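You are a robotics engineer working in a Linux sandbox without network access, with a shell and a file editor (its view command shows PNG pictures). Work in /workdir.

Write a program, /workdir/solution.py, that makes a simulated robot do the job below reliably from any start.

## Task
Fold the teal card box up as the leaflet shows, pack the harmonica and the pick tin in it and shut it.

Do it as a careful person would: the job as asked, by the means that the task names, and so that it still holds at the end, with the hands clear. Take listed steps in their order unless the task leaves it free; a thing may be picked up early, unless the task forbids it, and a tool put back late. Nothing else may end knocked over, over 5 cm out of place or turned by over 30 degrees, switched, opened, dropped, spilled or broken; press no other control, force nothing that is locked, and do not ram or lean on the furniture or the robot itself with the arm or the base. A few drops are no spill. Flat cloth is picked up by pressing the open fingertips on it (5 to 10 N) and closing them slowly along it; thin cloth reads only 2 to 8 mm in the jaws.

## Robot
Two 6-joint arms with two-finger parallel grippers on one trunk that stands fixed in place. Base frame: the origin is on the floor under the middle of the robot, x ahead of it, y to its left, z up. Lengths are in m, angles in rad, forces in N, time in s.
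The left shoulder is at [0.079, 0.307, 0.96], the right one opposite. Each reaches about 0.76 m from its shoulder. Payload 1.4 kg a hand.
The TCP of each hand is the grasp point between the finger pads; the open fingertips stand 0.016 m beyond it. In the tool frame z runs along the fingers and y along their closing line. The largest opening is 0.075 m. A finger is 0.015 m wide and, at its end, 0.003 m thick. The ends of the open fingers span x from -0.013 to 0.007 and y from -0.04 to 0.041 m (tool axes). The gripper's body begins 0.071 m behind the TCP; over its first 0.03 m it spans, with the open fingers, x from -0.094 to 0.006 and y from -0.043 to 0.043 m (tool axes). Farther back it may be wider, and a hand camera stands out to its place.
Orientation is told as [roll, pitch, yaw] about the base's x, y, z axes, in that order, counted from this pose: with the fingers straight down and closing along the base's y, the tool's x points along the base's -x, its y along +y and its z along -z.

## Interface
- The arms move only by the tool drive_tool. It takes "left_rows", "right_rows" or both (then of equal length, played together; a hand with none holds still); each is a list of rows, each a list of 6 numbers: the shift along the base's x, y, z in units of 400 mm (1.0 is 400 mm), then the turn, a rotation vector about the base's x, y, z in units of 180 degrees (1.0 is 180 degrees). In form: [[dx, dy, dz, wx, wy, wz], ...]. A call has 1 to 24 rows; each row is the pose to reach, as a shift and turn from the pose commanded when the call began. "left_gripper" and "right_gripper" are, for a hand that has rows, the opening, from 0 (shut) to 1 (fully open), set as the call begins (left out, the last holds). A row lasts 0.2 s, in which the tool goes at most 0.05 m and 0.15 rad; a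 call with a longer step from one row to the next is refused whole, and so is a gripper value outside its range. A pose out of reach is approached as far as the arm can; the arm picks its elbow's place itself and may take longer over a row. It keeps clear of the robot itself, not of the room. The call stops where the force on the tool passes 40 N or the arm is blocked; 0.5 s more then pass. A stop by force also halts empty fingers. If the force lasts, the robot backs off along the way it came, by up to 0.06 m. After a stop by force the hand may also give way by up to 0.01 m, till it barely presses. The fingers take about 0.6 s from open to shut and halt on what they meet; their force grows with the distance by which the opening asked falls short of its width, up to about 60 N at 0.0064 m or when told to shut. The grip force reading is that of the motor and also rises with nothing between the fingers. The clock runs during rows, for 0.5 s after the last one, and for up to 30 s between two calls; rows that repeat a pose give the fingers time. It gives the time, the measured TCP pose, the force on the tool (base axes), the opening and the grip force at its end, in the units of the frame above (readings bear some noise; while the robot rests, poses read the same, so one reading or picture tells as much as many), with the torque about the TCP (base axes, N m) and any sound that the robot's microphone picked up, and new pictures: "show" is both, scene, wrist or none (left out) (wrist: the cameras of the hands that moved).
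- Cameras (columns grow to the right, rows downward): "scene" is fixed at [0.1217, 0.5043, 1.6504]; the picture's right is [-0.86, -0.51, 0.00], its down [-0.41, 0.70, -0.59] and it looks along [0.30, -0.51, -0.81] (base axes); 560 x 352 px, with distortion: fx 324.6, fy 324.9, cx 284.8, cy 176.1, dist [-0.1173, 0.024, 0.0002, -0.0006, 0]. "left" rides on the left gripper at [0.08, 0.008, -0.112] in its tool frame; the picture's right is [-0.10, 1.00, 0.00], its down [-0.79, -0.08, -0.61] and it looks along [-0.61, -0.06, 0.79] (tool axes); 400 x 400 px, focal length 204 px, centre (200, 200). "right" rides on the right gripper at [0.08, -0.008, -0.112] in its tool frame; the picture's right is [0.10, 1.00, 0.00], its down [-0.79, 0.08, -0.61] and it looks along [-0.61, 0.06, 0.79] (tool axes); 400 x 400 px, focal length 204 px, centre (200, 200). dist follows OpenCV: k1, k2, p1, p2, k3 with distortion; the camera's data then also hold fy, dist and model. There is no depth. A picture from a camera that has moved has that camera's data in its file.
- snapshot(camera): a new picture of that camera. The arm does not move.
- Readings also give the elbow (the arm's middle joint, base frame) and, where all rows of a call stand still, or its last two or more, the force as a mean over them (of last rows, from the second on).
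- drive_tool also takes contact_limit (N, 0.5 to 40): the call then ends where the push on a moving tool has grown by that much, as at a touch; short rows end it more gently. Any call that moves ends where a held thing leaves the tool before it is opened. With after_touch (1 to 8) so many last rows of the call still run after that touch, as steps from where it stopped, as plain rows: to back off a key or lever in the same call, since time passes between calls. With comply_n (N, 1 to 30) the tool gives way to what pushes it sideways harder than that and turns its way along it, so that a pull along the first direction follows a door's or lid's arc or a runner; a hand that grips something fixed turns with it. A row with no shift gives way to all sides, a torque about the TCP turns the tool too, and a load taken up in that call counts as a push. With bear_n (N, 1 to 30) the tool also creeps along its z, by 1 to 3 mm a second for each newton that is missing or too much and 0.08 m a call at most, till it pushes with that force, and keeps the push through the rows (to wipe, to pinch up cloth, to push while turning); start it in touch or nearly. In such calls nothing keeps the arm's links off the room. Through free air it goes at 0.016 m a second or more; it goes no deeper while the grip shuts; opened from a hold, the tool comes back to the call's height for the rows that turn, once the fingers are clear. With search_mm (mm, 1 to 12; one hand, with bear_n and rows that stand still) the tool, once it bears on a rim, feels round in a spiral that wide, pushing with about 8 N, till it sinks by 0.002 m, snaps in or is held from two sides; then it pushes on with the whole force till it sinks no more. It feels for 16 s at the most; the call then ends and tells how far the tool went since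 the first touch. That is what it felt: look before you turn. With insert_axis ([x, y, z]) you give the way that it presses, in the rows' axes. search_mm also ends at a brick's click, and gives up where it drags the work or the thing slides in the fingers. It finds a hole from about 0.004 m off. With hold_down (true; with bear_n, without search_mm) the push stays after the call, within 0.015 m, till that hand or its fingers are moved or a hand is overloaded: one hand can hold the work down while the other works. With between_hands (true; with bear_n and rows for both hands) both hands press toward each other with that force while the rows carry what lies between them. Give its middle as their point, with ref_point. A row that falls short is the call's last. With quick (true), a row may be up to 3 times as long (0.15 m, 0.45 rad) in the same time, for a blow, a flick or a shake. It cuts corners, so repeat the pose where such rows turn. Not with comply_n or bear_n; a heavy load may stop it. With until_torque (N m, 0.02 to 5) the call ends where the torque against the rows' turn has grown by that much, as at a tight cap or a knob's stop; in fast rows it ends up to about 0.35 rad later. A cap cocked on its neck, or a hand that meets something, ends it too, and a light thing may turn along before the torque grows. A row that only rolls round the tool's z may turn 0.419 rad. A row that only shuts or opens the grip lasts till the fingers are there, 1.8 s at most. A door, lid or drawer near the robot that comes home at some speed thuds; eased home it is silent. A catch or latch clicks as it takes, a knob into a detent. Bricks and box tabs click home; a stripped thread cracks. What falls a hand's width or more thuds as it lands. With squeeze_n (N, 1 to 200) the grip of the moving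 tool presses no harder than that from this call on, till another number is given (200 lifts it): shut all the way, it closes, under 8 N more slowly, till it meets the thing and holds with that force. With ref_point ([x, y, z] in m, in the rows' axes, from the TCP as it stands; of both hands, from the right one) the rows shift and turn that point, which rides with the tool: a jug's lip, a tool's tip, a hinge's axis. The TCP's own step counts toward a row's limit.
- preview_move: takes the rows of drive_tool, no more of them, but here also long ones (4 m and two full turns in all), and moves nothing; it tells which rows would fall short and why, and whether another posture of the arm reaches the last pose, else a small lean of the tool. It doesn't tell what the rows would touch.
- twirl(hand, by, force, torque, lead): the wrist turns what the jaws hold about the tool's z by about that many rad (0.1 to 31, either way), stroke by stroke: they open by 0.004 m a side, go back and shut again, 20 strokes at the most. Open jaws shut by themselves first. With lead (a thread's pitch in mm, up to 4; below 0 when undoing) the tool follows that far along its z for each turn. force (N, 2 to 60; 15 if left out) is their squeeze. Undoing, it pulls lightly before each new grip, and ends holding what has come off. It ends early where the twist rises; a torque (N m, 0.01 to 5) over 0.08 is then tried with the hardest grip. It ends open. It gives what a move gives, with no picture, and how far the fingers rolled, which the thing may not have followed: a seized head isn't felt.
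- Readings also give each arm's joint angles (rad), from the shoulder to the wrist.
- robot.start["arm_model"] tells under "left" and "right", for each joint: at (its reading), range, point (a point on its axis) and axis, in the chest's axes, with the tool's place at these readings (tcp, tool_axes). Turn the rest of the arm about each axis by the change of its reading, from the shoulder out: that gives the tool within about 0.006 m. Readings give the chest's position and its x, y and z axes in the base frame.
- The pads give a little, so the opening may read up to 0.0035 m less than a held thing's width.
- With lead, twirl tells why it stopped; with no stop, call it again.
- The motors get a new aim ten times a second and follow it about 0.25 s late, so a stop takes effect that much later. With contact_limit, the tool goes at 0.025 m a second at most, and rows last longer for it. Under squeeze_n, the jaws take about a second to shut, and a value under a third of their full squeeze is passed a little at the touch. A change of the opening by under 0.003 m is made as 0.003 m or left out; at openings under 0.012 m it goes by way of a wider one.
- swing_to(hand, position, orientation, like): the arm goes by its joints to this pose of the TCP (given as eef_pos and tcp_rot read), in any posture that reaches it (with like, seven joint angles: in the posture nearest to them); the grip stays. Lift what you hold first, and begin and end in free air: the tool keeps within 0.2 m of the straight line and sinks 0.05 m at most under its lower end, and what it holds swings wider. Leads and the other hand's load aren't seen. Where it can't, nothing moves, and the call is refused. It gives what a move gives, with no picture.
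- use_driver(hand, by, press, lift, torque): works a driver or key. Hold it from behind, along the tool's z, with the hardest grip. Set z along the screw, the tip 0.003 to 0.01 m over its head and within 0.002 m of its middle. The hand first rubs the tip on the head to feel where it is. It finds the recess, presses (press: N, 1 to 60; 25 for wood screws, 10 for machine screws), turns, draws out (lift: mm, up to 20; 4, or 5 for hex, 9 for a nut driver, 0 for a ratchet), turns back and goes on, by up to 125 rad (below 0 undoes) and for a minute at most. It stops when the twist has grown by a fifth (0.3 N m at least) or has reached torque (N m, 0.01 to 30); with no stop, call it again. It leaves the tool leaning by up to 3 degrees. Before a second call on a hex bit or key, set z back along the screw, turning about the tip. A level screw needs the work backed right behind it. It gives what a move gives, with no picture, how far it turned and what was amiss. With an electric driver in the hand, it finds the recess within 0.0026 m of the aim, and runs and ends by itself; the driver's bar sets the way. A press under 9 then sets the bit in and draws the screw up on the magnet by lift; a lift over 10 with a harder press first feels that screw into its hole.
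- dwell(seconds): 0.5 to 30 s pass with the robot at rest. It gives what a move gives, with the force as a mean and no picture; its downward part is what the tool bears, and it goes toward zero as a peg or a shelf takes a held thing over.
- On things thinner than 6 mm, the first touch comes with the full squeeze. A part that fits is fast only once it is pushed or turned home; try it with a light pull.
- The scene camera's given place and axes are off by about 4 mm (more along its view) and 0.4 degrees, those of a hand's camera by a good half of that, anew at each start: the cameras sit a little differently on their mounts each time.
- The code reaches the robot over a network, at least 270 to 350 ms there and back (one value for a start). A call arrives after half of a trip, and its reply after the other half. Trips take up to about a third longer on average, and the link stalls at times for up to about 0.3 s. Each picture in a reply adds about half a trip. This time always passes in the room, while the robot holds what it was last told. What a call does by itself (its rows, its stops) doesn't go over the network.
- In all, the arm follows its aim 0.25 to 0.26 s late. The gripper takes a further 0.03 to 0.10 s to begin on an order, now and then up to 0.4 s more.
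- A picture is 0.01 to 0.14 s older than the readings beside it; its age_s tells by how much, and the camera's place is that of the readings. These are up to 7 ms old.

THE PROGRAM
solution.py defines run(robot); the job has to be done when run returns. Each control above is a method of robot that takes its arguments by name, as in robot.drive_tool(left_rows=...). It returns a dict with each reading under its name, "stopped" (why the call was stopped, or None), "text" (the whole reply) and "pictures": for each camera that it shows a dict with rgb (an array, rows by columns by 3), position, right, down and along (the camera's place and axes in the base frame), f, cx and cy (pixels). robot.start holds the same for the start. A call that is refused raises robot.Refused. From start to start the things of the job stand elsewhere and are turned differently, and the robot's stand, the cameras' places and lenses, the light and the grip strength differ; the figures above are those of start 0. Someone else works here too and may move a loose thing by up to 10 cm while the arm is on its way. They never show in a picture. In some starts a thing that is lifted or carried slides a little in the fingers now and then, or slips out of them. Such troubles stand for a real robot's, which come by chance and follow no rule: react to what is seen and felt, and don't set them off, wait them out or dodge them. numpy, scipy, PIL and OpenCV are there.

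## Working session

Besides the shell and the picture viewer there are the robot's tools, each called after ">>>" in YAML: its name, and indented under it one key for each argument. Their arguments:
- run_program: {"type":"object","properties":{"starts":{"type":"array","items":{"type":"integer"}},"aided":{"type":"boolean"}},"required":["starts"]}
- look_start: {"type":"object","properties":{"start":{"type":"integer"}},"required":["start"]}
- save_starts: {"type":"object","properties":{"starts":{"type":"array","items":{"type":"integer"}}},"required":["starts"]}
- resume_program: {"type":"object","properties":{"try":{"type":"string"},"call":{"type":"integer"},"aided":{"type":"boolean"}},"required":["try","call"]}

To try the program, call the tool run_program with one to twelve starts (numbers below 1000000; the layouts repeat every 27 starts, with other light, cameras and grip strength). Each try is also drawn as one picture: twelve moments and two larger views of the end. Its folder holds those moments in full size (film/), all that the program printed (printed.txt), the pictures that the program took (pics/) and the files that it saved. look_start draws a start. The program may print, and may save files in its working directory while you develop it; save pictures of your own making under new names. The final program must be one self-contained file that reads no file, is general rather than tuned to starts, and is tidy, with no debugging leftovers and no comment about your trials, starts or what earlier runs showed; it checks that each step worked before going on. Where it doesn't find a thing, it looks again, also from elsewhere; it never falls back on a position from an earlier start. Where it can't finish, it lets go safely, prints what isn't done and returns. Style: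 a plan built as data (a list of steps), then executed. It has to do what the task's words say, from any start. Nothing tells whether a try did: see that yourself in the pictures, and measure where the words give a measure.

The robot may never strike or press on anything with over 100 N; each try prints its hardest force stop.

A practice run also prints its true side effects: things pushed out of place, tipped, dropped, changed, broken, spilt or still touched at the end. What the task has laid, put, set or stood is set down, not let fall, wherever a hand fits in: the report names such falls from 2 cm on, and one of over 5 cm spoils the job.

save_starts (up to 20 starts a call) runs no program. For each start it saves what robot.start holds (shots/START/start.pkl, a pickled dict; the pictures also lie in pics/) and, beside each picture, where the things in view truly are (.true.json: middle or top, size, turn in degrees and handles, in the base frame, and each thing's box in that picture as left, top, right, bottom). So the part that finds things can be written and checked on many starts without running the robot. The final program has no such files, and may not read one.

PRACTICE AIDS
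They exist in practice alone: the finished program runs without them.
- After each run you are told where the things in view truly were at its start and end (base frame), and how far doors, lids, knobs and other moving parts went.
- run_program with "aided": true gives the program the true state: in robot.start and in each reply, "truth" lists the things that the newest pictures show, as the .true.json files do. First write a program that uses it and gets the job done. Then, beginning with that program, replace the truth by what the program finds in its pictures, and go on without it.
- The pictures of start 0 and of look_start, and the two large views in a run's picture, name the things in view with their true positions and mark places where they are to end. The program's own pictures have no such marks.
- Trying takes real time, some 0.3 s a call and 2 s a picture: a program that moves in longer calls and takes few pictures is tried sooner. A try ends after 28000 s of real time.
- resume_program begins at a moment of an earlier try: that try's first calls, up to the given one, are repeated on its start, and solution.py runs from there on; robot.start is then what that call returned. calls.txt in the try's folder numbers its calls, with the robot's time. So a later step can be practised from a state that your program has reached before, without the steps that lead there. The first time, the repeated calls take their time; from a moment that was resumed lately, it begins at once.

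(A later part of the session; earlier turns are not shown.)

>>> run_program:
  starts: [69,70,71,73,74,76,77,79,80,61]
  aided: false

```text
start 69: the program ran to its end; ended at 663 s after 304 calls; force stops 1, the hardest at 40 N; side effects: none; picture: runs/098_start69/film.png
truly, at the start (base frame, m): teal card box middle [0.483, -0.065, 0.751], turned -66.0 degrees; harmonica middle [0.505, 0.283, 0.76], turned 7.0 degrees; teal card box inside top [0.484, -0.064, 0.753], turned -66.0 degrees; pick tin middle [0.502, -0.263, 0.759], turned -94.0 degrees; teal card box right front ear middle [0.452, -0.199, 0.751], turned to -0.0 degrees (shut 90.0, open 0.0); red plug middle [0.612, -0.483, 0.757], turned 90.0 degrees; red plug middle [0.612, -0.441, 0.757], turned 90.0 degrees; teal card box inner wall middle [0.361, -0.12, 0.751], turned to -0.0 degrees (shut 90.0, open 0.0); green plug middle [0.612, -0.524, 0.757], turned 90.0 degrees; green plug middle [0.612, -0.566, 0.757], turned 90.0 degrees; teal card box wall top middle [0.385, -0.109, 0.751], turned to -0.0 degrees (shut 90.0, open 0.0)
truly, at the end (base frame, m): teal card box inside top [0.404, -0.028, 0.753], turned -1.0 degrees; teal card box wall top middle [0.403, -0.083, 0.799], turned to 86.8 degrees (shut 90.0, open 0.0); teal card box front wall middle [0.403, -0.087, 0.775], turned to 89.4 degrees (shut 90.0, open 0.0); teal card box inner wall middle [0.403, -0.08, 0.776], turned to 92.3 degrees (shut 90.0, open 0.0); teal card box lid flap middle [0.403, -0.075, 0.774], turned to 84.4 degrees (shut 90.0, open 0.0); teal card box lid middle [0.405, -0.023, 0.796], turned to 95.2 degrees (shut 90.0, open 0.0); teal card box back wall middle [0.406, 0.028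, 0.775], turned to 87.5 degrees (shut 90.0, open 0.0); teal card box left side middle [0.318, -0.028, 0.775], turned to 89.8 degrees (shut 90.0, open 0.0); teal card box right side middle [0.491, -0.032, 0.775], turned to 90.0 degrees (shut 90.0, open 0.0); orange t-shirt middle [0.735, 0.369, 0.784], its own corners (two of the hem, then the upper outer ends) [[0.814, 0.373, 0.751], [0.744, 0.361, 0.751], [0.681, 0.464, 0.751], [0.788, 0.307, 0.751]], the middle of its top edge [0.654, 0.381, 0.76], 17% lying open; red plug middle [0.612, -0.441, 0.757], turned 90.0 degrees; box leaflet middle [0.856, -0.082, 0.883], turned -104.0 degrees
truly, parts that move: teal card box right front ear turns from 90 (shut) to 0 (open) degrees: -0 at the start, -47.2 to 148.9 on the way, 89.6 at the end; teal card box inner wall turns from 90 (shut) to 0 (open) degrees: -0 at the start, -0 to 108.3 on the way, 92.3 at the end; teal card box wall top turns from 90 (shut) to 0 (open) degrees: -0 at the start, -0.1 to 97.8 on the way, 86.8 at the end; teal card box left side turns from 90 (shut) to 0 (open) degrees: -0 at the start, -0 to 144.2 on the way, 89.8 at the end; teal card box left back ear turns from 90 (shut) to 0 (open) degrees: 0 at the start, -22.2 to 148.9 on the way, 89.4 at the end; teal card box left front ear turns from 90 (shut) to 0 (open) degrees: -0 at the start, -22.3 to 149.1 on the way, 89.6 at the end; teal card box left lid wing turns from 90 (shut) to 0 (open) degrees: 0 at the start, 0 to 172 on the way, 92.6 at the end; teal card box back wall turns from 90 (shut) to 0 (open) degrees: -0 at the start, -0.9 to 90.5 on the way, 87.5 at the end
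ALL DONE

start 70: the program ran to its end; ended at 640 s after 294 calls; force stops 1, the hardest at 40 N; side effects: none; picture: runs/098_start70/film.png
truly, at the start (base frame, m): teal card box middle [0.442, -0.026, 0.751], turned -10.0 degrees; harmonica middle [0.465, 0.302, 0.76], turned 9.0 degrees; teal card box inside top [0.442, -0.025, 0.753], turned -10.0 degrees; pick tin middle [0.485, -0.234, 0.759], turned -88.0 degrees; green plug middle [0.562, -0.474, 0.757], turned 90.0 degrees; red plug middle [0.562, -0.433, 0.757], turned 90.0 degrees; green plug middle [0.562, -0.516, 0.757], turned 90.0 degrees; red plug middle [0.562, -0.391, 0.757], turned 90.0 degrees; teal card box inner wall middle [0.419, -0.158, 0.751], turned to -0.0 degrees (shut 90.0, open 0.0); teal card box left lid wing middle [0.372, 0.146, 0.751], turned to 0.0 degrees (shut 90.0, open 0.0); teal card box wall top middle [0.424, -0.132, 0.751], turned to -0.0 degrees (shut 90.0, open 0.0); teal card box lid flap middle [0.481, 0.196, 0.751], turned to 0.0 degrees (shut 90.0, open 0.0); teal card box left front ear middle [0.32, -0.089, 0.751], turned to -0.0 degrees (shut 90.0, open 0.0); patch synthesizer middle [0.602, -0.68, 0.779], turned -90.0 degrees; synthesizer tune knob middle [0.658, -0.596, 0.814], turned to 135.0 degrees (shut 0.0, open 270.0); teal card box front wall middle [0.428, -0.106, 0.751], turned to -0.0 degrees (shut 90.0, open 0.0)
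truly, at the end (base frame, m): teal card box wall top middle [0.384, -0.074, 0.799], turned to 87.7 degrees (shut 90.0, open 0.0); teal card box front wall middle [0.384, -0.077, 0.775], turned to 89.4 degrees (shut 90.0, open 0.0); teal card box lid flap middle [0.384, -0.066, 0.777], turned to 85.8 degrees (shut 90.0, open 0.0); teal card box inner wall middle [0.384, -0.07, 0.776], turned to 91.4 degrees (shut 90.0, open 0.0); teal card box lid middle [0.384, -0.013, 0.797], turned to 93.8 degrees (shut 90.0, open 0.0); teal card box back wall middle [0.384, 0.037, 0.775], turned to 87.4 degrees (shut 90.0, open 0.0); teal card box right side middle [0.471, -0.021, 0.775], turned to 89.4 degrees (shut 90.0, open 0.0); teal card box left side middle [0.297, -0.02, 0.775], turned to 89.4 degrees (shut 90.0, open 0.0); red plug middle [0.562, -0.391, 0.757], turned 90.0 degrees; red plug middle [0.562, -0.433, 0.757], turned 90.0 degrees; box leaflet middle [0.862, 0.051, 0.883], turned -101.0 degrees; green plug middle [0.562, -0.474, 0.757], turned 90.0 degrees; orange t-shirt middle [0.684, 0.419, 0.784], its own corners (two of the hem, then the upper outer ends) [[0.764, 0.424, 0.751], [0.693, 0.411, 0.751], [0.631, 0.514, 0.751], [0.738, 0.358, 0.751]], the middle of its top edge [0.604, 0.431, 0.76], 17% lying open
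truly, parts that move: teal card box inner wall turns from 90 (shut) to 0 (open) degrees: -0 at the start, -0 to 107.4 on the way, 91.4 at the end; teal card box left lid wing turns from 90 (shut) to 0 (open) degrees: 0 at the start, -0.1 to 172 on the way, 93.6 at the end; teal card box wall top turns from 90 (shut) to 0 (open) degrees: -0 at the start, -0 to 97.2 on the way, 87.7 at the end; teal card box lid flap turns from 90 (shut) to 0 (open) degrees: 0 at the start, -0.7 to 112.4 on the way, 85.8 at the end; teal card box left front ear turns from 90 (shut) to 0 (open) degrees: -0 at the start, -24 to 149.1 on the way, 89.6 at the end; synthesizer tune knob turns from 0 (shut) to 270 (open) degrees: 135 at the start, 135 to 135 on the way, 135 at the end; teal card box front wall turns from 90 (shut) to 0 (open) degrees: -0 at the start, -0 to 91.8 on the way, 89.4 at the end; teal card box lid turns from 90 (shut) to 0 (open) degrees: -0 at the start, -0.4 to 93.8 on the way, 93.8 at the end
ALL DONE

start 71: the program ran to its end; ended at 635 s after 299 calls; force stops 0; side effects: none; picture: runs/098_start71/film.png
truly, at the start (base frame, m): teal card box middle [0.425, 0.056, 0.751], turned -95.0 degrees; harmonica middle [0.44, 0.288, 0.76], turned 178.0 degrees; teal card box inside top [0.427, 0.056, 0.753], turned -95.0 degrees; pick tin middle [0.453, -0.138, 0.759], turned -65.0 degrees; teal card box right front ear middle [0.334, -0.046, 0.751], turned to -0.0 degrees (shut 90.0, open 0.0); teal card box right side middle [0.416, -0.053, 0.751], turned to -0.0 degrees (shut 90.0, open 0.0); teal card box front wall middle [0.345, 0.063, 0.751], turned to -0.0 degrees (shut 90.0, open 0.0); teal card box wall top middle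 [0.318, 0.066, 0.751], turned to -0.0 degrees (shut 90.0, open 0.0); teal card box inner wall middle [0.292, 0.068, 0.751], turned to -0.0 degrees (shut 90.0, open 0.0); teal card box right back ear middle [0.495, -0.06, 0.751], turned to 0.0 degrees (shut 90.0, open 0.0); teal card box back wall middle [0.505, 0.049, 0.751], turned to -0.0 degrees (shut 90.0, open 0.0); teal card box right lid wing middle [0.574, -0.056, 0.751], turned to 0.0 degrees (shut 90.0, open 0.0); teal card box left front ear middle [0.353, 0.173, 0.751], turned to -0.0 degrees (shut 90.0, open 0.0); teal card box left side middle [0.435, 0.166, 0.751], turned to -0.0 degrees (shut 90.0, open 0.0); teal card box lid middle [0.58, 0.043, 0.751], turned to -0.0 degrees (shut 90.0, open 0.0); teal card box left back ear middle [0.514, 0.159, 0.751], turned to 0.0 degrees (shut 90.0, open 0.0)
truly, at the end (base frame, m): teal card box wall top middle [0.388, -0.077, 0.799], turned to 86.5 degrees (shut 90.0, open 0.0); teal card box front wall middle [0.388, -0.08, 0.775], turned to 89.4 degrees (shut 90.0, open 0.0); teal card box inner wall middle [0.388, -0.073, 0.776], turned to 92.6 degrees (shut 90.0, open 0.0); teal card box lid flap middle [0.388, -0.069, 0.777], turned to 85.7 degrees (shut 90.0, open 0.0); teal card box lid middle [0.388, -0.016, 0.797], turned to 94.0 degrees (shut 90.0, open 0.0); teal card box back wall middle [0.388, 0.034, 0.775], turned to 87.4 degrees (shut 90.0, open 0.0); teal card box right side middle [0.475, -0.023, 0.775], turned to 89.5 degrees (shut 90.0, open 0.0); teal card box left side middle [0.301, -0.023, 0.775], turned to 89.4 degrees (shut 90.0, open 0.0); red plug middle [0.562, -0.341, 0.757], turned 90.0 degrees; box leaflet middle [0.798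, 0.057, 0.883], turned -76.0 degrees; red plug middle [0.562, -0.383, 0.757], turned 90.0 degrees; green plug middle [0.562, -0.424, 0.757], turned 90.0 degrees; red patch lead middle [0.691, -0.362, 0.753]
truly, parts that move: teal card box right front ear turns from 90 (shut) to 0 (open) degrees: -0 at the start, -20.3 to 149.4 on the way, 89.6 at the end; teal card box right side turns from 90 (shut) to 0 (open) degrees: -0 at the start, -0.3 to 143.4 on the way, 89.5 at the end; teal card box front wall turns from 90 (shut) to 0 (open) degrees: -0 at the start, -0 to 92.2 on the way, 89.4 at the end; teal card box wall top turns from 90 (shut) to 0 (open) degrees: -0 at the start, -0 to 97.4 on the way, 86.5 at the end; teal card box inner wall turns from 90 (shut) to 0 (open) degrees: -0 at the start, -0 to 109.1 on the way, 92.6 at the end; teal card box right back ear turns from 90 (shut) to 0 (open) degrees: 0 at the start, -20.3 to 149.1 on the way, 89.4 at the end; teal card box back wall turns from 90 (shut) to 0 (open) degrees: -0 at the start, -0.3 to 90.5 on the way, 87.4 at the end; teal card box right lid wing turns from 90 (shut) to 0 (open) degrees: 0 at the start, 0 to 172 on the way, 93.1 at the end
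ALL DONE

start 73: the program ran to its end; ended at 633 s after 300 calls; force stops 0; side effects: none; picture: runs/098_start73/film.png
truly, at the start (base frame, m): teal card box middle [0.467, -0.079, 0.751], turned -60.0 degrees; harmonica middle [0.425, 0.218, 0.76], turned 114.0 degrees; teal card box inside top [0.468, -0.078, 0.753], turned -60.0 degrees; pick tin middle [0.457, -0.28, 0.759], turned -85.0 degrees; teal card box inner wall middle [0.351, -0.146, 0.751], turned to -0.0 degrees (shut 90.0, open 0.0); teal card box wall top middle [0.374, -0.133, 0.751], turned to -0.0 degrees (shut 90.0, open 0.0); teal card box front wall middle [0.397, -0.119, 0.751], turned to -0.0 degrees (shut 90.0, open 0.0); teal card box right front ear middle [0.451, -0.215, 0.751], turned to -0.0 degrees (shut 90.0, open 0.0); teal card box left front ear middle [0.34, -0.025, 0.751], turned to -0.0 degrees (shut 90.0, open 0.0); teal card box right side middle [0.522, -0.174, 0.751], turned to -0.0 degrees (shut 90.0, open 0.0); teal card box left side middle [0.411, 0.017, 0.751], turned to -0.0 degrees (shut 90.0, open 0.0); teal card box back wall middle [0.536, -0.038, 0.751], turned to -0.0 degrees (shut 90.0, open 0.0); teal card box right back ear middle [0.591, -0.134, 0.751], turned to 0.0 degrees (shut 90.0, open 0.0); teal card box left back ear middle [0.48, 0.056, 0.751], turned to 0.0 degrees (shut 90.0, open 0.0); teal card box lid middle [0.601, -0.001, 0.751], turned to -0.0 degrees (shut 90.0, open 0.0); teal card box right lid wing middle [0.653, -0.085, 0.751], turned to 0.0 degrees (shut 90.0, open 0.0)
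truly, at the end (base frame, m): teal card box wall top middle [0.386, -0.077, 0.799], turned to 86.7 degrees (shut 90.0, open 0.0); teal card box front wall middle [0.386, -0.08, 0.775], turned to 89.4 degrees (shut 90.0, open 0.0); teal card box lid flap middle [0.386, -0.068, 0.777], turned to 85.8 degrees (shut 90.0, open 0.0); teal card box inner wall middle [0.386, -0.073, 0.776], turned to 92.4 degrees (shut 90.0, open 0.0); teal card box lid middle [0.386, -0.016, 0.797], turned to 93.8 degrees (shut 90.0, open 0.0); teal card box back wall middle [0.386, 0.034, 0.775], turned to 87.4 degrees (shut 90.0, open 0.0); teal card box right side middle [0.473, -0.023, 0.775], turned to 89.4 degrees (shut 90.0, open 0.0); teal card box left side middle [0.3, -0.023, 0.775], turned to 89.4 degrees (shut 90.0, open 0.0); box leaflet middle [0.807, -0.042, 0.883], turned -94.0 degrees; orange t-shirt middle [0.685, 0.369, 0.784], its own corners (two of the hem, then the upper outer ends) [[0.764, 0.373, 0.751], [0.694, 0.361, 0.751], [0.631, 0.464, 0.751], [0.738, 0.307, 0.751]], the middle of its top edge [0.604, 0.381, 0.76], 17% lying open; red plug middle [0.562, -0.441, 0.757], turned 90.0 degrees
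truly, parts that move: teal card box inner wall turns from 90 (shut) to 0 (open) degrees: -0 at the start, -0 to 108.2 on the way, 92.4 at the end; teal card box wall top turns from 90 (shut) to 0 (open) degrees: -0 at the start, -0.1 to 97.9 on the way, 86.7 at the end; teal card box front wall turns from 90 (shut) to 0 (open) degrees: -0 at the start, -0 to 92.3 on the way, 89.4 at the end; teal card box right front ear turns from 90 (shut) to 0 (open) degrees: -0 at the start, -17.1 to 148.5 on the way, 89.6 at the end; teal card box left front ear turns from 90 (shut) to 0 (open) degrees: -0 at the start, -23.5 to 148.6 on the way, 89.6 at the end; teal card box right side turns from 90 (shut) to 0 (open) degrees: -0 at the start, -0 to 142.3 on the way, 89.4 at the end; teal card box left side turns from 90 (shut) to 0 (open) degrees: -0 at the start, -0 to 144.7 on the way, 89.4 at the end; teal card box back wall turns from 90 (shut) to 0 (open) degrees: -0 at the start, -0.6 to 90.5 on the way, 87.4 at the end
ALL DONE

start 74: the program ran to its end; ended at 676 s after 326 calls; force stops 0; side effects: none; picture: runs/098_start74/film.png
truly, at the start (base frame, m): teal card box middle [0.441, 0.037, 0.751], turned 76.0 degrees; harmonica middle [0.457, 0.349, 0.76], turned -30.0 degrees; teal card box inside top [0.439, 0.037, 0.753], turned 76.0 degrees; pick tin middle [0.433, -0.193, 0.759], turned -54.0 degrees; teal card box right lid wing middle [0.311, 0.171, 0.751], turned to 0.0 degrees (shut 90.0, open 0.0); teal card box right back ear middle [0.39, 0.162, 0.751], turned to 0.0 degrees (shut 90.0, open 0.0); teal card box right side middle [0.467, 0.143, 0.751], turned to -0.0 degrees (shut 90.0, open 0.0); teal card box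 lid middle [0.29, 0.074, 0.751], turned to -0.0 degrees (shut 90.0, open 0.0); teal card box back wall middle [0.363, 0.056, 0.751], turned to -0.0 degrees (shut 90.0, open 0.0); teal card box lid flap middle [0.222, 0.091, 0.751], turned to -0.0 degrees (shut 90.0, open 0.0); teal card box right front ear middle [0.547, 0.123, 0.751], turned to -0.0 degrees (shut 90.0, open 0.0); teal card box left lid wing middle [0.264, -0.021, 0.751], turned to 0.0 degrees (shut 90.0, open 0.0); teal card box left back ear middle [0.337, -0.051, 0.751], turned to 0.0 degrees (shut 90.0, open 0.0); teal card box front wall middle [0.519, 0.017, 0.751], turned to -0.0 degrees (shut 90.0, open 0.0); teal card box wall top middle [0.545, 0.011, 0.751], turned to -0.0 degrees (shut 90.0, open 0.0); teal card box left side middle [0.414, -0.07, 0.751], turned to 0.0 degrees (shut 90.0, open 0.0)
truly, at the end (base frame, m): teal card box wall top middle [0.385, -0.078, 0.799], turned to 86.3 degrees (shut 90.0, open 0.0); teal card box front wall middle [0.385, -0.082, 0.775], turned to 89.4 degrees (shut 90.0, open 0.0); teal card box lid flap middle [0.385, -0.07, 0.777], turned to 85.8 degrees (shut 90.0, open 0.0); teal card box inner wall middle [0.385, -0.075, 0.776], turned to 92.8 degrees (shut 90.0, open 0.0); teal card box lid middle [0.386, -0.018, 0.797], turned to 93.9 degrees (shut 90.0, open 0.0); teal card box back wall middle [0.387, 0.033, 0.775], turned to 87.4 degrees (shut 90.0, open 0.0); teal card box right side middle [0.472, -0.027, 0.775], turned to 89.4 degrees (shut 90.0, open 0.0); teal card box left side middle [0.299, -0.023, 0.775], turned to 89.4 degrees (shut 90.0, open 0.0); box leaflet middle [0.845, 0.013, 0.883], turned -107.0 degrees; orange t-shirt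 middle [0.685, 0.419, 0.784], its own corners (two of the hem, then the upper outer ends) [[0.764, 0.423, 0.751], [0.694, 0.411, 0.751], [0.631, 0.514, 0.751], [0.738, 0.357, 0.751]], the middle of its top edge [0.604, 0.431, 0.76], 17% lying open
truly, parts that move: teal card box right lid wing turns from 90 (shut) to 0 (open) degrees: 0 at the start, -0.1 to 172 on the way, 93 at the end; teal card box right back ear turns from 90 (shut) to 0 (open) degrees: 0 at the start, -22.1 to 146 on the way, 89.4 at the end; teal card box right side turns from 90 (shut) to 0 (open) degrees: -0 at the start, -0 to 144.1 on the way, 89.4 at the end; teal card box lid turns from 90 (shut) to 0 (open) degrees: -0 at the start, -1.2 to 93.9 on the way, 93.9 at the end; teal card box back wall turns from 90 (shut) to 0 (open) degrees: -0 at the start, -0.2 to 90.5 on the way, 87.4 at the end; teal card box lid flap turns from 90 (shut) to 0 (open) degrees: -0 at the start, -0 to 114.4 on the way, 85.8 at the end; teal card box right front ear turns from 90 (shut) to 0 (open) degrees: -0 at the start, -22.2 to 148.7 on the way, 89.6 at the end; teal card box left lid wing turns from 90 (shut) to 0 (open) degrees: 0 at the start, -0.3 to 172 on the way, 93.1 at the end
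ALL DONE

start 76: the program ran to its end; ended at 677 s after 308 calls; force stops 0; side effects: none; picture: runs/098_start76/film.png
truly, at the start (base frame, m): teal card box middle [0.404, -0.121, 0.751], turned -29.0 degrees; harmonica middle [0.455, 0.21, 0.76], turned 77.0 degrees; teal card box inside top [0.405, -0.119, 0.753], turned -29.0 degrees; pick tin middle [0.474, -0.316, 0.759], turned -78.0 degrees; teal card box wall top middle [0.353, -0.215, 0.751], turned to -0.0 degrees (shut 90.0, open 0.0); teal card box inner wall middle [0.34, -0.238, 0.751], turned to -0.0 degrees (shut 90.0, open 0.0); teal card box front wall middle [0.366, -0.191, 0.751], turned to -0.0 degrees (shut 90.0, open 0.0); teal card box left front ear middle [0.268, -0.14, 0.751], turned to -0.0 degrees (shut 90.0, open 0.0); teal card box right front ear middle [0.461, -0.246, 0.751], turned to -0.0 degrees (shut 90.0, open 0.0); teal card box left back ear middle [0.346, 0.002, 0.751], turned to 0.0 degrees (shut 90.0, open 0.0); teal card box left side middle [0.308, -0.068, 0.751], turned to -0.0 degrees (shut 90.0, open 0.0); teal card box left lid wing middle [0.393, 0.065, 0.751], turned to 0.0 degrees (shut 90.0, open 0.0); teal card box right side middle [0.501, -0.174, 0.751], turned to -0.0 degrees (shut 90.0, open 0.0); teal card box back wall middle [0.443, -0.05, 0.751], turned to -0.0 degrees (shut 90.0, open 0.0); teal card box right back ear middle [0.539, -0.104, 0.751], turned to 0.0 degrees (shut 90.0, open 0.0); teal card box lid middle [0.479, 0.015, 0.751], turned to -0.0 degrees (shut 90.0, open 0.0)
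truly, at the end (base frame, m): teal card box wall top middle [0.401, -0.071, 0.799], turned to 87.2 degrees (shut 90.0, open 0.0); teal card box front wall middle [0.401, -0.074, 0.775], turned to 89.4 degrees (shut 90.0, open 0.0); teal card box inner wall middle [0.401, -0.067, 0.776], turned to 91.9 degrees (shut 90.0, open 0.0); teal card box lid flap middle [0.401, -0.063, 0.776], turned to 85.4 degrees (shut 90.0, open 0.0); teal card box lid middle [0.401, -0.01, 0.797], turned to 94.2 degrees (shut 90.0, open 0.0); teal card box back wall middle [0.401, 0.04, 0.775], turned to 87.4 degrees (shut 90.0, open 0.0); teal card box right side middle [0.488, -0.017, 0.775], turned to 89.6 degrees (shut 90.0, open 0.0); teal card box left side middle [0.314, -0.018, 0.775], turned to 89.5 degrees (shut 90.0, open 0.0); orange t-shirt middle [0.685, 0.319, 0.784], its own corners (two of the hem, then the upper outer ends) [[0.764, 0.323, 0.751], [0.694, 0.311, 0.751], [0.631, 0.414, 0.751], [0.738, 0.257, 0.751]], the middle of its top edge [0.604, 0.331, 0.76], 17% lying open; box leaflet middle [0.865, 0.007, 0.883], turned -96.0 degrees
truly, parts that move: teal card box wall top turns from 90 (shut) to 0 (open) degrees: -0 at the start, -0 to 97.6 on the way, 87.2 at the end; teal card box inner wall turns from 90 (shut) to 0 (open) degrees: -0 at the start, -0 to 108.9 on the way, 91.9 at the end; teal card box front wall turns from 90 (shut) to 0 (open) degrees: -0 at the start, -0.1 to 92.2 on the way, 89.4 at the end; teal card box left front ear turns from 90 (shut) to 0 (open) degrees: -0 at the start, -18.6 to 146.8 on the way, 89.6 at the end; teal card box right front ear turns from 90 (shut) to 0 (open) degrees: -0 at the start, -18.1 to 148.8 on the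 way, 89.6 at the end; teal card box left back ear turns from 90 (shut) to 0 (open) degrees: 0 at the start, -18.6 to 150.1 on the way, 89.4 at the end; teal card box left side turns from 90 (shut) to 0 (open) degrees: -0 at the start, -0 to 142.8 on the way, 89.5 at the end; teal card box left lid wing turns from 90 (shut) to 0 (open) degrees: 0 at the start, -0.1 to 172 on the way, 93.2 at the end
ALL DONE

start 77: the program ran to its end; ended at 693 s after 321 calls; force stops 0; side effects: none; picture: runs/098_start77/film.png
truly, at the start (base frame, m): teal card box middle [0.456, -0.101, 0.751], turned -128.0 degrees; harmonica middle [0.431, 0.197, 0.76], turned 81.0 degrees; teal card box inside top [0.457, -0.102, 0.753], turned -128.0 degrees; pick tin middle [0.431, -0.306, 0.759], turned -97.0 degrees; teal card box inner wall middle [0.35, -0.019, 0.751], turned to -0.0 degrees (shut 90.0, open 0.0); teal card box wall top middle [0.371, -0.035, 0.751], turned to -0.0 degrees (shut 90.0, open 0.0); teal card box front wall middle [0.392, -0.052, 0.751], turned to -0.0 degrees (shut 90.0, open 0.0); teal card box left front ear middle [0.458, 0.037, 0.751], turned to -0.0 degrees (shut 90.0, open 0.0); teal card box right side middle [0.388, -0.188, 0.751], turned to -0.0 degrees (shut 90.0, open 0.0); teal card box right front ear middle [0.323, -0.137, 0.751], turned to -0.0 degrees (shut 90.0, open 0.0); teal card box right back ear middle [0.451, -0.236, 0.751], turned to 0.0 degrees (shut 90.0, open 0.0); teal card box left side middle [0.523, -0.013, 0.751], turned to -0.0 degrees (shut 90.0, open 0.0); teal card box right lid wing middle [0.52, -0.275, 0.751], turned to 0.0 degrees (shut 90.0, open 0.0); teal card box back wall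 middle [0.519, -0.15, 0.751], turned to -0.0 degrees (shut 90.0, open 0.0); teal card box lid middle [0.578, -0.196, 0.751], turned to -0.0 degrees (shut 90.0, open 0.0); teal card box left back ear middle [0.586, -0.062, 0.751], turned to 0.0 degrees (shut 90.0, open 0.0)
truly, at the end (base frame, m): teal card box wall top middle [0.394, -0.08, 0.799], turned to 86.8 degrees (shut 90.0, open 0.0); teal card box front wall middle [0.394, -0.083, 0.775], turned to 89.4 degrees (shut 90.0, open 0.0); teal card box inner wall middle [0.394, -0.076, 0.776], turned to 92.3 degrees (shut 90.0, open 0.0); teal card box lid flap middle [0.394, -0.071, 0.776], turned to 85.0 degrees (shut 90.0, open 0.0); teal card box lid middle [0.395, -0.019, 0.797], turned to 94.6 degrees (shut 90.0, open 0.0); teal card box back wall middle [0.396, 0.031, 0.775], turned to 87.5 degrees (shut 90.0, open 0.0); teal card box right side middle [0.481, -0.028, 0.775], turned to 89.6 degrees (shut 90.0, open 0.0); teal card box left side middle [0.308, -0.025, 0.775], turned to 89.6 degrees (shut 90.0, open 0.0); orange t-shirt middle [0.685, 0.319, 0.784], its own corners (two of the hem, then the upper outer ends) [[0.764, 0.323, 0.751], [0.694, 0.311, 0.751], [0.631, 0.414, 0.751], [0.738, 0.257, 0.751]], the middle of its top edge [0.604, 0.331, 0.76], 17% lying open; box leaflet middle [0.852, -0.02, 0.883], turned -76.0 degrees
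truly, parts that move: teal card box inner wall turns from 90 (shut) to 0 (open) degrees: -0 at the start, -0 to 109 on the way, 92.3 at the end; teal card box wall top turns from 90 (shut) to 0 (open) degrees: -0 at the start, -0 to 98.6 on the way, 86.8 at the end; teal card box front wall turns from 90 (shut) to 0 (open) degrees: -0 at the start, -0 to 90.7 on the way, 89.4 at the end; teal card box left front ear turns from 90 (shut) to 0 (open) degrees: -0 at the start, -22.3 to 148.5 on the way, 89.6 at the end; teal card box right side turns from 90 (shut) to 0 (open) degrees: -0 at the start, -0.1 to 159.2 on the way, 89.6 at the end; teal card box right front ear turns from 90 (shut) to 0 (open) degrees: -0 at the start, -73.2 to 149.3 on the way, 89.6 at the end; teal card box right back ear turns from 90 (shut) to 0 (open) degrees: 0 at the start, -73.1 to 148.8 on the way, 89.4 at the end; teal card box left side turns from 90 (shut) to 0 (open) degrees: -0 at the start, -0 to 144.2 on the way, 89.6 at the end
ALL DONE

start 79: the program ran to its end; ended at 700 s after 332 calls; force stops 0; side effects: none; picture: runs/098_start79/film.png
truly, at the start (base frame, m): teal card box middle [0.503, 0.124, 0.751], turned -54.0 degrees; harmonica middle [0.54, 0.378, 0.76], turned -34.0 degrees; teal card box inside top [0.504, 0.125, 0.753], turned -54.0 degrees; pick tin middle [0.543, -0.181, 0.759], turned -54.0 degrees; green plug middle [0.612, -0.424, 0.757], turned 90.0 degrees; green plug middle [0.612, -0.466, 0.757], turned 90.0 degrees; red plug middle [0.612, -0.383, 0.757], turned 90.0 degrees; red plug middle [0.612, -0.341, 0.757], turned 90.0 degrees; teal card box left side middle [0.438, 0.213, 0.751], turned to -0.0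 degrees (shut 90.0, open 0.0); teal card box left front ear middle [0.371, 0.165, 0.751], turned to -0.0 degrees (shut 90.0, open 0.0)
truly, at the end (base frame, m): teal card box wall top middle [0.372, -0.076, 0.799], turned to 85.0 degrees (shut 90.0, open 0.0); teal card box front wall middle [0.372, -0.08, 0.775], turned to 89.4 degrees (shut 90.0, open 0.0); teal card box inner wall middle [0.372, -0.073, 0.776], turned to 94.1 degrees (shut 90.0, open 0.0); teal card box lid flap middle [0.372, -0.068, 0.777], turned to 85.7 degrees (shut 90.0, open 0.0); teal card box lid middle [0.372, -0.016, 0.797], turned to 94.0 degrees (shut 90.0, open 0.0); teal card box back wall middle [0.372, 0.035, 0.775], turned to 87.4 degrees (shut 90.0, open 0.0); teal card box right side middle [0.459, -0.023, 0.775], turned to 89.5 degrees (shut 90.0, open 0.0); teal card box left side middle [0.286, -0.023, 0.775], turned to 89.4 degrees (shut 90.0, open 0.0); red plug middle [0.612, -0.341, 0.757], turned 90.0 degrees; box leaflet middle [0.856, 0.13, 0.883], turned -95.0 degrees
truly, parts that move: teal card box left side turns from 90 (shut) to 0 (open) degrees: -0 at the start, -0.1 to 146.2 on the way, 89.4 at the end; teal card box left front ear turns from 90 (shut) to 0 (open) degrees: -0 at the start, -27.8 to 149.1 on the way, 89.6 at the end; teal card box front wall turns from 90 (shut) to 0 (open) degrees: -0 at the start, -0 to 91.7 on the way, 89.4 at the end; teal card box wall top turns from 90 (shut) to 0 (open) degrees: -0 at the start, -0 to 88.3 on the way, 85 at the end; teal card box inner wall turns from 90 (shut) to 0 (open) degrees: -0 at the start, -0 to 108.1 on the way, 94.1 at the end; teal card box back wall turns from 90 (shut) to 0 (open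) degrees: -0 at the start, -1.1 to 90.5 on the way, 87.4 at the end; teal card box left lid wing turns from 90 (shut) to 0 (open) degrees: 0 at the start, -0.1 to 172 on the way, 93.8 at the end; teal card box lid turns from 90 (shut) to 0 (open) degrees: -0 at the start, -1.2 to 94 on the way, 94 at the end
pack the pick tin: the fingers missed the pick tin
ALL DONE

start 80: the program ran to its end; ended at 584 s after 276 calls; force stops 0; side effects: none; picture: runs/098_start80/film.png
truly, at the start (base frame, m): teal card box middle [0.406, -0.078, 0.751], turned -110.0 degrees; harmonica middle [0.462, 0.17, 0.76], turned 80.0 degrees; teal card box inside top [0.407, -0.079, 0.753], turned -110.0 degrees; pick tin middle [0.482, -0.313, 0.759], turned -58.0 degrees; red plug middle [0.562, -0.491, 0.757], turned 90.0 degrees; red plug middle [0.562, -0.533, 0.757], turned 90.0 degrees; green plug middle [0.562, -0.574, 0.757], turned 90.0 degrees; teal card box right side middle [0.368, -0.182, 0.751], turned to -0.0 degrees (shut 90.0, open 0.0); teal card box right front ear middle [0.291, -0.154, 0.751], turned to -0.0 degrees (shut 90.0, open 0.0); green plug middle [0.562, -0.616, 0.757], turned 90.0 degrees; teal card box right back ear middle [0.443, -0.209, 0.751], turned to 0.0 degrees (shut 90.0, open 0.0); teal card box left front ear middle [0.365, 0.053, 0.751], turned to -0.0 degrees (shut 90.0, open 0.0)
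truly, at the end (base frame, m): teal card box middle [0.451, -0.006, 0.751], turned -92.0 degrees; harmonica middle [0.441, 0.269, 0.76], turned 180.0 degrees; teal card box inside top [0.453, -0.006, 0.753], turned -92.0 degrees; pick tin middle [0.482, -0.313, 0.759], turned -58.0 degrees; teal card box right side middle [0.447, -0.095, 0.775], turned to 83.1 degrees (shut 90.0, open 0.0); teal card box left back ear middle [0.511, 0.055, 0.778], turned to 80.2 degrees (shut 90.0, open 0.0); teal card box inner wall middle [0.373, -0.003, 0.817], turned to 40.0 degrees (shut 90.0, open 0.0); teal card box right front ear middle [0.392, -0.064, 0.778], turned to 83.5 degrees (shut 90.0, open 0.0); teal card box right back ear middle [0.504, -0.072, 0.778], turned to 84.3 degrees (shut 90.0, open 0.0); teal card box left side middle [0.455, 0.083, 0.775], turned to 82.9 degrees (shut 90.0, open 0.0); teal card box wall top middle [0.365, -0.003, 0.792], turned to 19.9 degrees (shut 90.0, open 0.0); teal card box left front ear middle [0.397, 0.057, 0.778], turned to 84.2 degrees (shut 90.0, open 0.0); teal card box front wall middle [0.38, -0.003, 0.77], turned to 52.5 degrees (shut 90.0, open 0.0); teal card box back wall middle [0.531, -0.009, 0.752], turned to 0.0 degrees (shut 90.0, open 0.0); teal card box left lid wing middle [0.613, 0.086, 0.752], turned to 0.3 degrees (shut 90.0, open 0.0); teal card box lid middle [0.606, -0.012, 0.752], turned to 0.0 degrees (shut 90.0, open 0.0)
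truly, parts that move: teal card box right side turns from 90 (shut) to 0 (open) degrees: -0 at the start, -0.1 to 140.8 on the way, 83.1 at the end; teal card box right front ear turns from 90 (shut) to 0 (open) degrees: -0 at the start, -13.2 to 146.4 on the way, 83.5 at the end; teal card box right back ear turns from 90 (shut) to 0 (open) degrees: 0 at the start, -13.2 to 150.1 on the way, 84.3 at the end; teal card box left front ear turns from 90 (shut) to 0 (open) degrees: -0 at the start, -25.5 to 149.5 on the way, 84.2 at the end; teal card box left side turns from 90 (shut) to 0 (open) degrees: -0 at the start, -0.1 to 145.4 on the way, 82.9 at the end; teal card box left back ear turns from 90 (shut) to 0 (open) degrees: 0 at the start, -25.5 to 148.6 on the way, 80.2 at the end; teal card box front wall turns from 90 (shut) to 0 (open) degrees: -0 at the start, -0 to 92.2 on the way, 52.5 at the end; teal card box inner wall turns from 90 (shut) to 0 (open) degrees: -0 at the start, -1.4 to 95.4 on the way, 40 at the end
FAILED lock the inner wall

start 61: the program ran to its end; ended at 621 s after 300 calls; force stops 0; side effects: none; picture: runs/098_start61/film.png
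truly, at the start (base frame, m): teal card box middle [0.435, -0.025, 0.751], turned -65.0 degrees; harmonica middle [0.367, 0.22, 0.76], turned 78.0 degrees; teal card box inside top [0.437, -0.025, 0.753], turned -65.0 degrees; pick tin middle [0.408, -0.298, 0.759], turned -80.0 degrees; teal card box inner wall middle [0.314, -0.082, 0.751], turned to -0.0 degrees (shut 90.0, open 0.0); teal card box wall top middle [0.338, -0.071, 0.751], turned to -0.0 degrees (shut 90.0, open 0.0); teal card box front wall middle [0.362, -0.059, 0.751], turned to -0.0 degrees (shut 90.0, open 0.0); teal card box right front ear middle [0.407, -0.16, 0.751], turned to -0.0 degrees (shut 90.0, open 0.0); teal card box left front ear middle [0.314, 0.04, 0.751], turned to -0.0 degrees (shut 90.0, open 0.0); teal card box left side middle [0.389, 0.075, 0.751], turned to -0.0 degrees (shut 90.0, open 0.0); teal card box right side middle [0.482, -0.125, 0.751], turned to -0.0 degrees (shut 90.0, open 0.0); teal card box left back ear middle [0.461, 0.108, 0.751], turned to 0.0 degrees (shut 90.0, open 0.0); teal card box back wall middle [0.508, 0.009, 0.751], turned to -0.0 degrees (shut 90.0, open 0.0); teal card box right back ear middle [0.554, -0.091, 0.751], turned to 0.0 degrees (shut 90.0, open 0.0); teal card box left lid wing middle [0.536, 0.131, 0.751], turned to 0.0 degrees (shut 90.0, open 0.0); teal card box lid middle [0.576, 0.04, 0.751], turned to -0.0 degrees (shut 90.0, open 0.0)
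truly, at the end (base frame, m): teal card box wall top middle [0.386, -0.08, 0.799], turned to 87.2 degrees (shut 90.0, open 0.0); teal card box front wall middle [0.386, -0.084, 0.775], turned to 89.4 degrees (shut 90.0, open 0.0); teal card box lid flap middle [0.386, -0.072, 0.777], turned to 85.8 degrees (shut 90.0, open 0.0); teal card box inner wall middle [0.386, -0.077, 0.776], turned to 91.9 degrees (shut 90.0, open 0.0); teal card box lid middle [0.384, -0.02, 0.797], turned to 93.8 degrees (shut 90.0, open 0.0); teal card box back wall middle [0.383, 0.031, 0.775], turned to 87.4 degrees (shut 90.0, open 0.0); teal card box right side middle [0.471, -0.025, 0.775], turned to 89.4 degrees (shut 90.0, open 0.0); teal card box left side middle [0.298, -0.029, 0.775], turned to 89.4 degrees (shut 90.0, open 0.0); orange t-shirt middle [0.635, 0.319, 0.784], its own corners (two of the hem, then the upper outer ends) [[0.714, 0.323, 0.751], [0.644, 0.311, 0.751], [0.581, 0.414, 0.751], [0.688, 0.257, 0.751]], the middle of its top edge [0.554, 0.331, 0.76], 17% lying open; box leaflet middle [0.754, -0.181, 0.883], turned -104.0 degrees
truly, parts that move: teal card box inner wall turns from 90 (shut) to 0 (open) degrees: -0 at the start, -0 to 109.8 on the way, 91.9 at the end; teal card box wall top turns from 90 (shut) to 0 (open) degrees: -0 at the start, -0 to 97.6 on the way, 87.2 at the end; teal card box front wall turns from 90 (shut) to 0 (open) degrees: -0 at the start, -0 to 92.3 on the way, 89.4 at the end; teal card box right front ear turns from 90 (shut) to 0 (open) degrees: -0 at the start, -16.2 to 148.6 on the way, 89.6 at the end; teal card box left front ear turns from 90 (shut) to 0 (open) degrees: -0 at the start, -25.7 to 148.2 on the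 way, 89.6 at the end; teal card box left side turns from 90 (shut) to 0 (open) degrees: -0 at the start, -0 to 145.4 on the way, 89.4 at the end; teal card box right side turns from 90 (shut) to 0 (open) degrees: -0 at the start, -0.1 to 142 on the way, 89.4 at the end; teal card box left back ear turns from 90 (shut) to 0 (open) degrees: 0 at the start, -25.7 to 149.8 on the way, 89.4 at the end
ALL DONE
```

```bash
cd /workdir; v/S 098; awk '/^== .*start the front wall/{f=1} f' runs/098_start80/log.txt | grep -v '!!' | cut -c1-140 | head -90
```

```text
## 098_start61 2 lay the blank in place;  wt: 
## 098_start69 2 lay the blank in place; 2 fold the right side up;  wt: 
#154 333s l -33,20,0 aim -32,20,0 f 0,0,-18 w0.0 | r 23,-171,96 aim 21,-168,95 f 0,0,0 w0.0 |  stopped in row 12 (left hand): the force on the tool passed its limit at 40 N (the readings are from afte
## 098_start70 3 lay the blank in place;  wt: 
#111 211s l -80,87,20 aim -71,22,22 f 0,0,0 w5.6 |  stopped in row 5 (right hand): the force on the tool passed its limit at 40 N (the readings are from after the stop); the commanded pose is now the 
## 098_start71 2 lay the blank in place;  wt: 
## 098_start73 2 lay the blank in place;  wt: 
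## 098_start74 6 lay the blank in place;  wt: 
## 098_start76 3 lay the blank in place;  wt: 
## 098_start77 3 lay the blank in place; 2 fold the right side up;  wt: 
## 098_start79 4 lay the blank in place; 2 pack the pick tin;  wt: 
PRINT pack the pick tin: the fingers missed the pick tin
## 098_start80 3 fold the right side up; 5 lock the inner wall;  wt: 
PRINT FAILED lock the inner wall
== [166] start the front wall (real 611s)
#167 336s l -90,-6,17 aim -89,-8,14 f 0,0,0 w30.0 | r 88,-5,16 aim 89,-8,14 f 0,0,0 w30.0 | 
#168 338s l -90,-6,17 aim -89,-8,14 f 0,0,0 w2.1 | r 89,-7,13 aim 89,-8,14 f 0,0,0 w2.1 | 
#169 343s l -86,-37,57 aim -89,-37,52 f 0,0,0 w2.1 | r 95,-35,51 aim 89,-37,52 f 0,0,0 w2.1 | 
#170 346s l -89,-8,18 aim -87,-8,14 f 0,0,0 w2.1 | r 87,-8,15 aim 87,-8,14 f 0,0,0 w2.1 | 
#171 348s l -89,-8,18 aim -87,-8,14 f 0,0,0 w30.0 | r 87,-8,15 aim 87,-8,14 f 0,0,0 w30.0 | 
#172 349s l -90,-8,88 aim -88,-8,90 f 0,0,0 w30.0 | r 89,-9,87 aim 88,-8,90 f 0,0,0 w30.0 | 
#173 353s l -90,58,177 aim -90,60,180 f 0,0,0 w0.0 | r 90,2,179 aim 90,-0,180 f 0,0,0 w0.0 | 
   SEEN (410,-1,-90.0) rs=83 ls=84 rfe=85 lfe=87 rbe=87 lbe=86 fw=23 [1.6s] share 0.96
== [175] fold the wall top over (real 653s)
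#176 358s l -39,17,-8 aim -32,20,0 f 0,0,-18 w0.0 | r 23,-167,97 aim 21,-168,95 f 0,0,0 w0.0 | 
#177 361s r 19,-75,90 aim 21,-72,89 f 0,1,0 w0.0 | 
#178 363s r 19,-75,88 aim 21,-75,88 f 0,0,0 w54.1 | 
#179 364s r 25,-89,81 aim 21,-84,86 f 0,0,0 w54.1 | 
#180 369s r 22,-24,61 aim 21,-14,50 f -0,0,-3 w54.0 | 
#181 371s r 22,-25,56 aim 21,-14,50 f 0,0,-13 w54.0 | 
#182 373s r 20,-65,85 aim 21,-67,86 f 0,0,0 w54.1 | 
#183 375s r 22,-93,117 aim 21,-92,120 f 0,0,0 w54.1 | 
#184 377s l -33,20,78 aim -32,20,80 f 0,0,0 w0.0 | 
#185 379s l -87,59,176 aim -90,60,180 f 0,0,0 w0.0 | r 89,-1,182 aim 90,0,180 f 0,0,0 w0.0 | 
   SEEN (411,0,-90.0) rs=82 ls=82 rfe=85 lfe=88 rbe=87 lbe=87 fw=51 wt=40 iw=6 [6.1s] share 0.98
== [187] lock the inner wall (real 700s)
#188 387s l -39,17,-7 aim -32,20,0 f 0,0,-18 w0.0 | r 23,-172,93 aim 21,-168,95 f 0,0,0 w0.0 | 
#189 389s r 22,-90,80 aim 21,-88,80 f 0,0,0 w54.3 | 
#190 392s r 19,-19,55 aim 21,-14,50 f 0,0,-3 w54.1 | 
#191 395s r 32,-30,23 aim 21,-14,50 f 0,0,-13 w54.5 | 
#192 397s r 19,-65,86 aim 21,-67,86 f 0,0,0 w54.3 | 
#193 398s r 20,-91,117 aim 21,-92,120 f 0,0,0 w54.3 | 
#194 401s l -34,22,74 aim -32,20,80 f 0,0,0 w0.0 | 
#195 403s l -89,59,177 aim -90,60,180 f 0,0,0 w0.0 | r 91,1,181 aim 90,-0,180 f 0,0,0 w0.0 | 
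   SEEN (410,-0,-90.0) rs=82 ls=84 rfe=85 lfe=88 rbe=87 lbe=87 fw=48 wt=42 iw=34 [2.5s] share 0.96
== [197] lock the inner wall (real 735s)
#198 409s l -38,15,-8 aim -32,20,0 f 0,0,-18 w0.0 | r 22,-169,95 aim 21,-168,95 f 0,0,0 w0.0 | 
#199 411s r 21,-72,76 aim 21,-73,75 f 0,0,0 w53.8 | 
#200 414s r 21,-18,46 aim 21,-14,50 f 0,0,-4 w53.8 | 
#201 418s l -129,-33,109 aim -130,-30,110 f 0,0,0 w0.0 | 
#202 420s r 33,-32,21 aim 21,-14,41 f 0,0,-7 w50.7 | 
#203 421s r 35,-37,13 aim 21,-17,32 f 0,0,-7 w44.6 | 
#204 423s r 34,-38,11 aim 21,-23,23 f 0,0,-6 w37.8 | 
#205 424s r 32,-41,11 aim 21,-29,17 f 0,0,-5 w31.4 | 
#206 426s r 32,-47,16 aim 21,-38,13 f 0,0,-4 w26.2 | 
#207 428s r 32,-37,35 aim 21,-47,11 f 0,0,-3 w2.7 | 
#208 429s r 32,-37,35 aim 21,-47,11 f 0,0,0 w2.5 | 
#209 431s r 25,-45,13 aim 21,-47,11 f 0,0,0 w74.9 | 
#210 433s r 24,-52,84 aim 21,-52,90 f 0,0,0 w74.9 | 
#211 436s l -90,62,182 aim -90,60,180 f 0,0,0 w0.0 | r 90,-0,179 aim 90,-0,180 f 0,0,0 w0.0 | 
   SEEN (431,-9,-92.9) rs=74 ls=82 rfe=85 lfe=88 rbe=86 lbe=86 fw=50 wt=45 iw=8 [4.5s] share 0.99
== [213] lock the inner wall (real 791s)
#214 444s l -38,15,-9 aim -32,20,0 f 0,0,-18 w0.0 | r 22,-169,92 aim 21,-168,95 f 0,0,0 w0.0 | 
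#215 446s r 22,-86,79 aim 21,-85,79 f 0,0,0 w54.3 | 
#216 450s r 19,-21,58 aim 21,-14,50 f 0,0,-3 w54.1 | 
#217 452s r 20,-22,55 aim 21,-14,50 f -0,0,-13 w54.3 | 
#218 454s r 17,-64,86 aim 21,-67,86 f 0,0,0 w54.3 | 
#219 456s r 21,-91,118 aim 21,-92,120 f 0,0,0 w54.3 | 
#220 458s l -33,19,78 aim -32,20,80 f 0,0,0 w0.0 | 
#221 460s l -91,54,178 aim -93,55,180 f 0,0,0 w0.0 | r 88,7,182 aim 90,5,180 f 0,0,0 w0.0 | 
   SEEN (432,-8,-92.8) rs=82 ls=82 rfe=85 lfe=87 rbe=87 lbe=87 fw=51 wt=42 iw=11 [4.8s] share 0.98
== [223] lock the inner wall (real 833s)
#224 468s l -39,16,-9 aim -32,20,0 f 0,0,-18 w0.0 | r 22,-170,94 aim 21,-168,95 f 0,0,0 w0.0 | 
#225 470s r 24,-84,80 aim 21,-84,80 f 0,0,0 w54.0 | 
#226 474s r 20,-17,51 aim 21,-14,50 f 0,0,-4 w54.0 | 
#227 478s l -129,-31,108 aim -130,-30,110 f 0,0,0 w0.0 | 
#228 479s r 29,-26,26 aim 21,-14,41 f 0,0,-7 w50.9 | 
#229 480s r 35,-36,13 aim 21,-17,32 f 0,0,-7 w45.0 | 
#230 482s r 34,-40,14 aim 21,-23,23 f 0,0,-6 w38.4 | 
#231 484s r 27,-34,21 aim 21,-29,17 f 0,0,-5 w30.2 |  stopped in row 3 (right hand): the held thing left the tool; the commanded pose is now
#232 486s l -130,-30,108 aim -130,-30,110 f 0,0,0 w0.0 | r 27,-33,19 aim 21,-29,17 f 0,0,-5 w29.8 | 
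#233 487s r 25,-36,25 aim 21,-38,13 f 0,0,-4 w21.3 | 
#234 489s r 25,-29,34 aim 21,-47,11 f 0,0,-3 w6.8 | 
#235 491s r 25,-29,34 aim 21,-47,11 f 0,0,-3 w6.8 | 
#236 493s l -80,-25,57 aim -62,-31,49 f 0,0,0 w0.0 | 
#237 495s l -82,-32,37 aim -62,-31,48 f 0,0,-10 w0.0 | 
#238 496s r 25,-37,29 aim 21,-47,11 f 0,0,-3 w13.9 | 
#239 498s l -83,-36,59 aim -76,-31,72 f 0,0,0 w0.0 |  stopped in row 3 (right hand): the held thing left the tool; the commanded pose is now
#240 500s l -80,-33,67 aim -76,-31,72 f 0,0,0 w0.0 | r 24,-31,30 aim 21,-47,11 f 0,0,-3 w12.0 | 
#241 506s r 23,-20,36 aim 21,-47,11 f 0,0,-3 w3.2 | 
#242 508s l -76,-34,68 aim -62,-14,49 f 0,0,0 w0.0 | 
#243 510s l -82,-33,33 aim -62,-14,48 f 0,0,-10 w0.0 | 
#244 512s r 23,-31,30 aim 21,-47,11 f 0,0,-3 w12.7 | 
#245 513s l -82,-37,59 aim -76,-14,72 f 0,0,0 w0.0 | 
#246 520s r 21,-20,36 aim 21,-47,11 f 0,0,-3 w4.0 | 
#247 521s l -77,-32,65 aim -62,-28,49 f 0,0,0 w0.0 | 
#248 523s l -83,-43,15 aim -62,-28,48 f 0,0,-10 w0.0 | 
#249 526s r 20,-28,30 aim 21,-47,11 f 0,0,-3 w12.3 | 
#250 527s l -81,-34,65 aim -76,-28,72 f 0,0,0 w0.0 | 
#251 528s r 20,-27,30 aim 21,-47,11 f 0,0,0 w12.5 | 
#252 530s r 17,-41,19 aim 21,-47,11 f 0,0,0 w74.9 | 
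#253 532s r 21,-50,87 aim 21,-52,90 f 0,0,0 w74.9 | 
#254 535s l -92,57,182 aim -93,56,180 f 0,0,0 w0.0 | r 90,3,181 aim 90,4,180 f 0,0,0 w0.0 | 
   SEEN (475,-22,-99.0) rs=72 ls=79 rfe=85 lfe=87 rbe=86 lbe=85 fw=49 wt=40 iw=11 [3.1s] share 0.99
```

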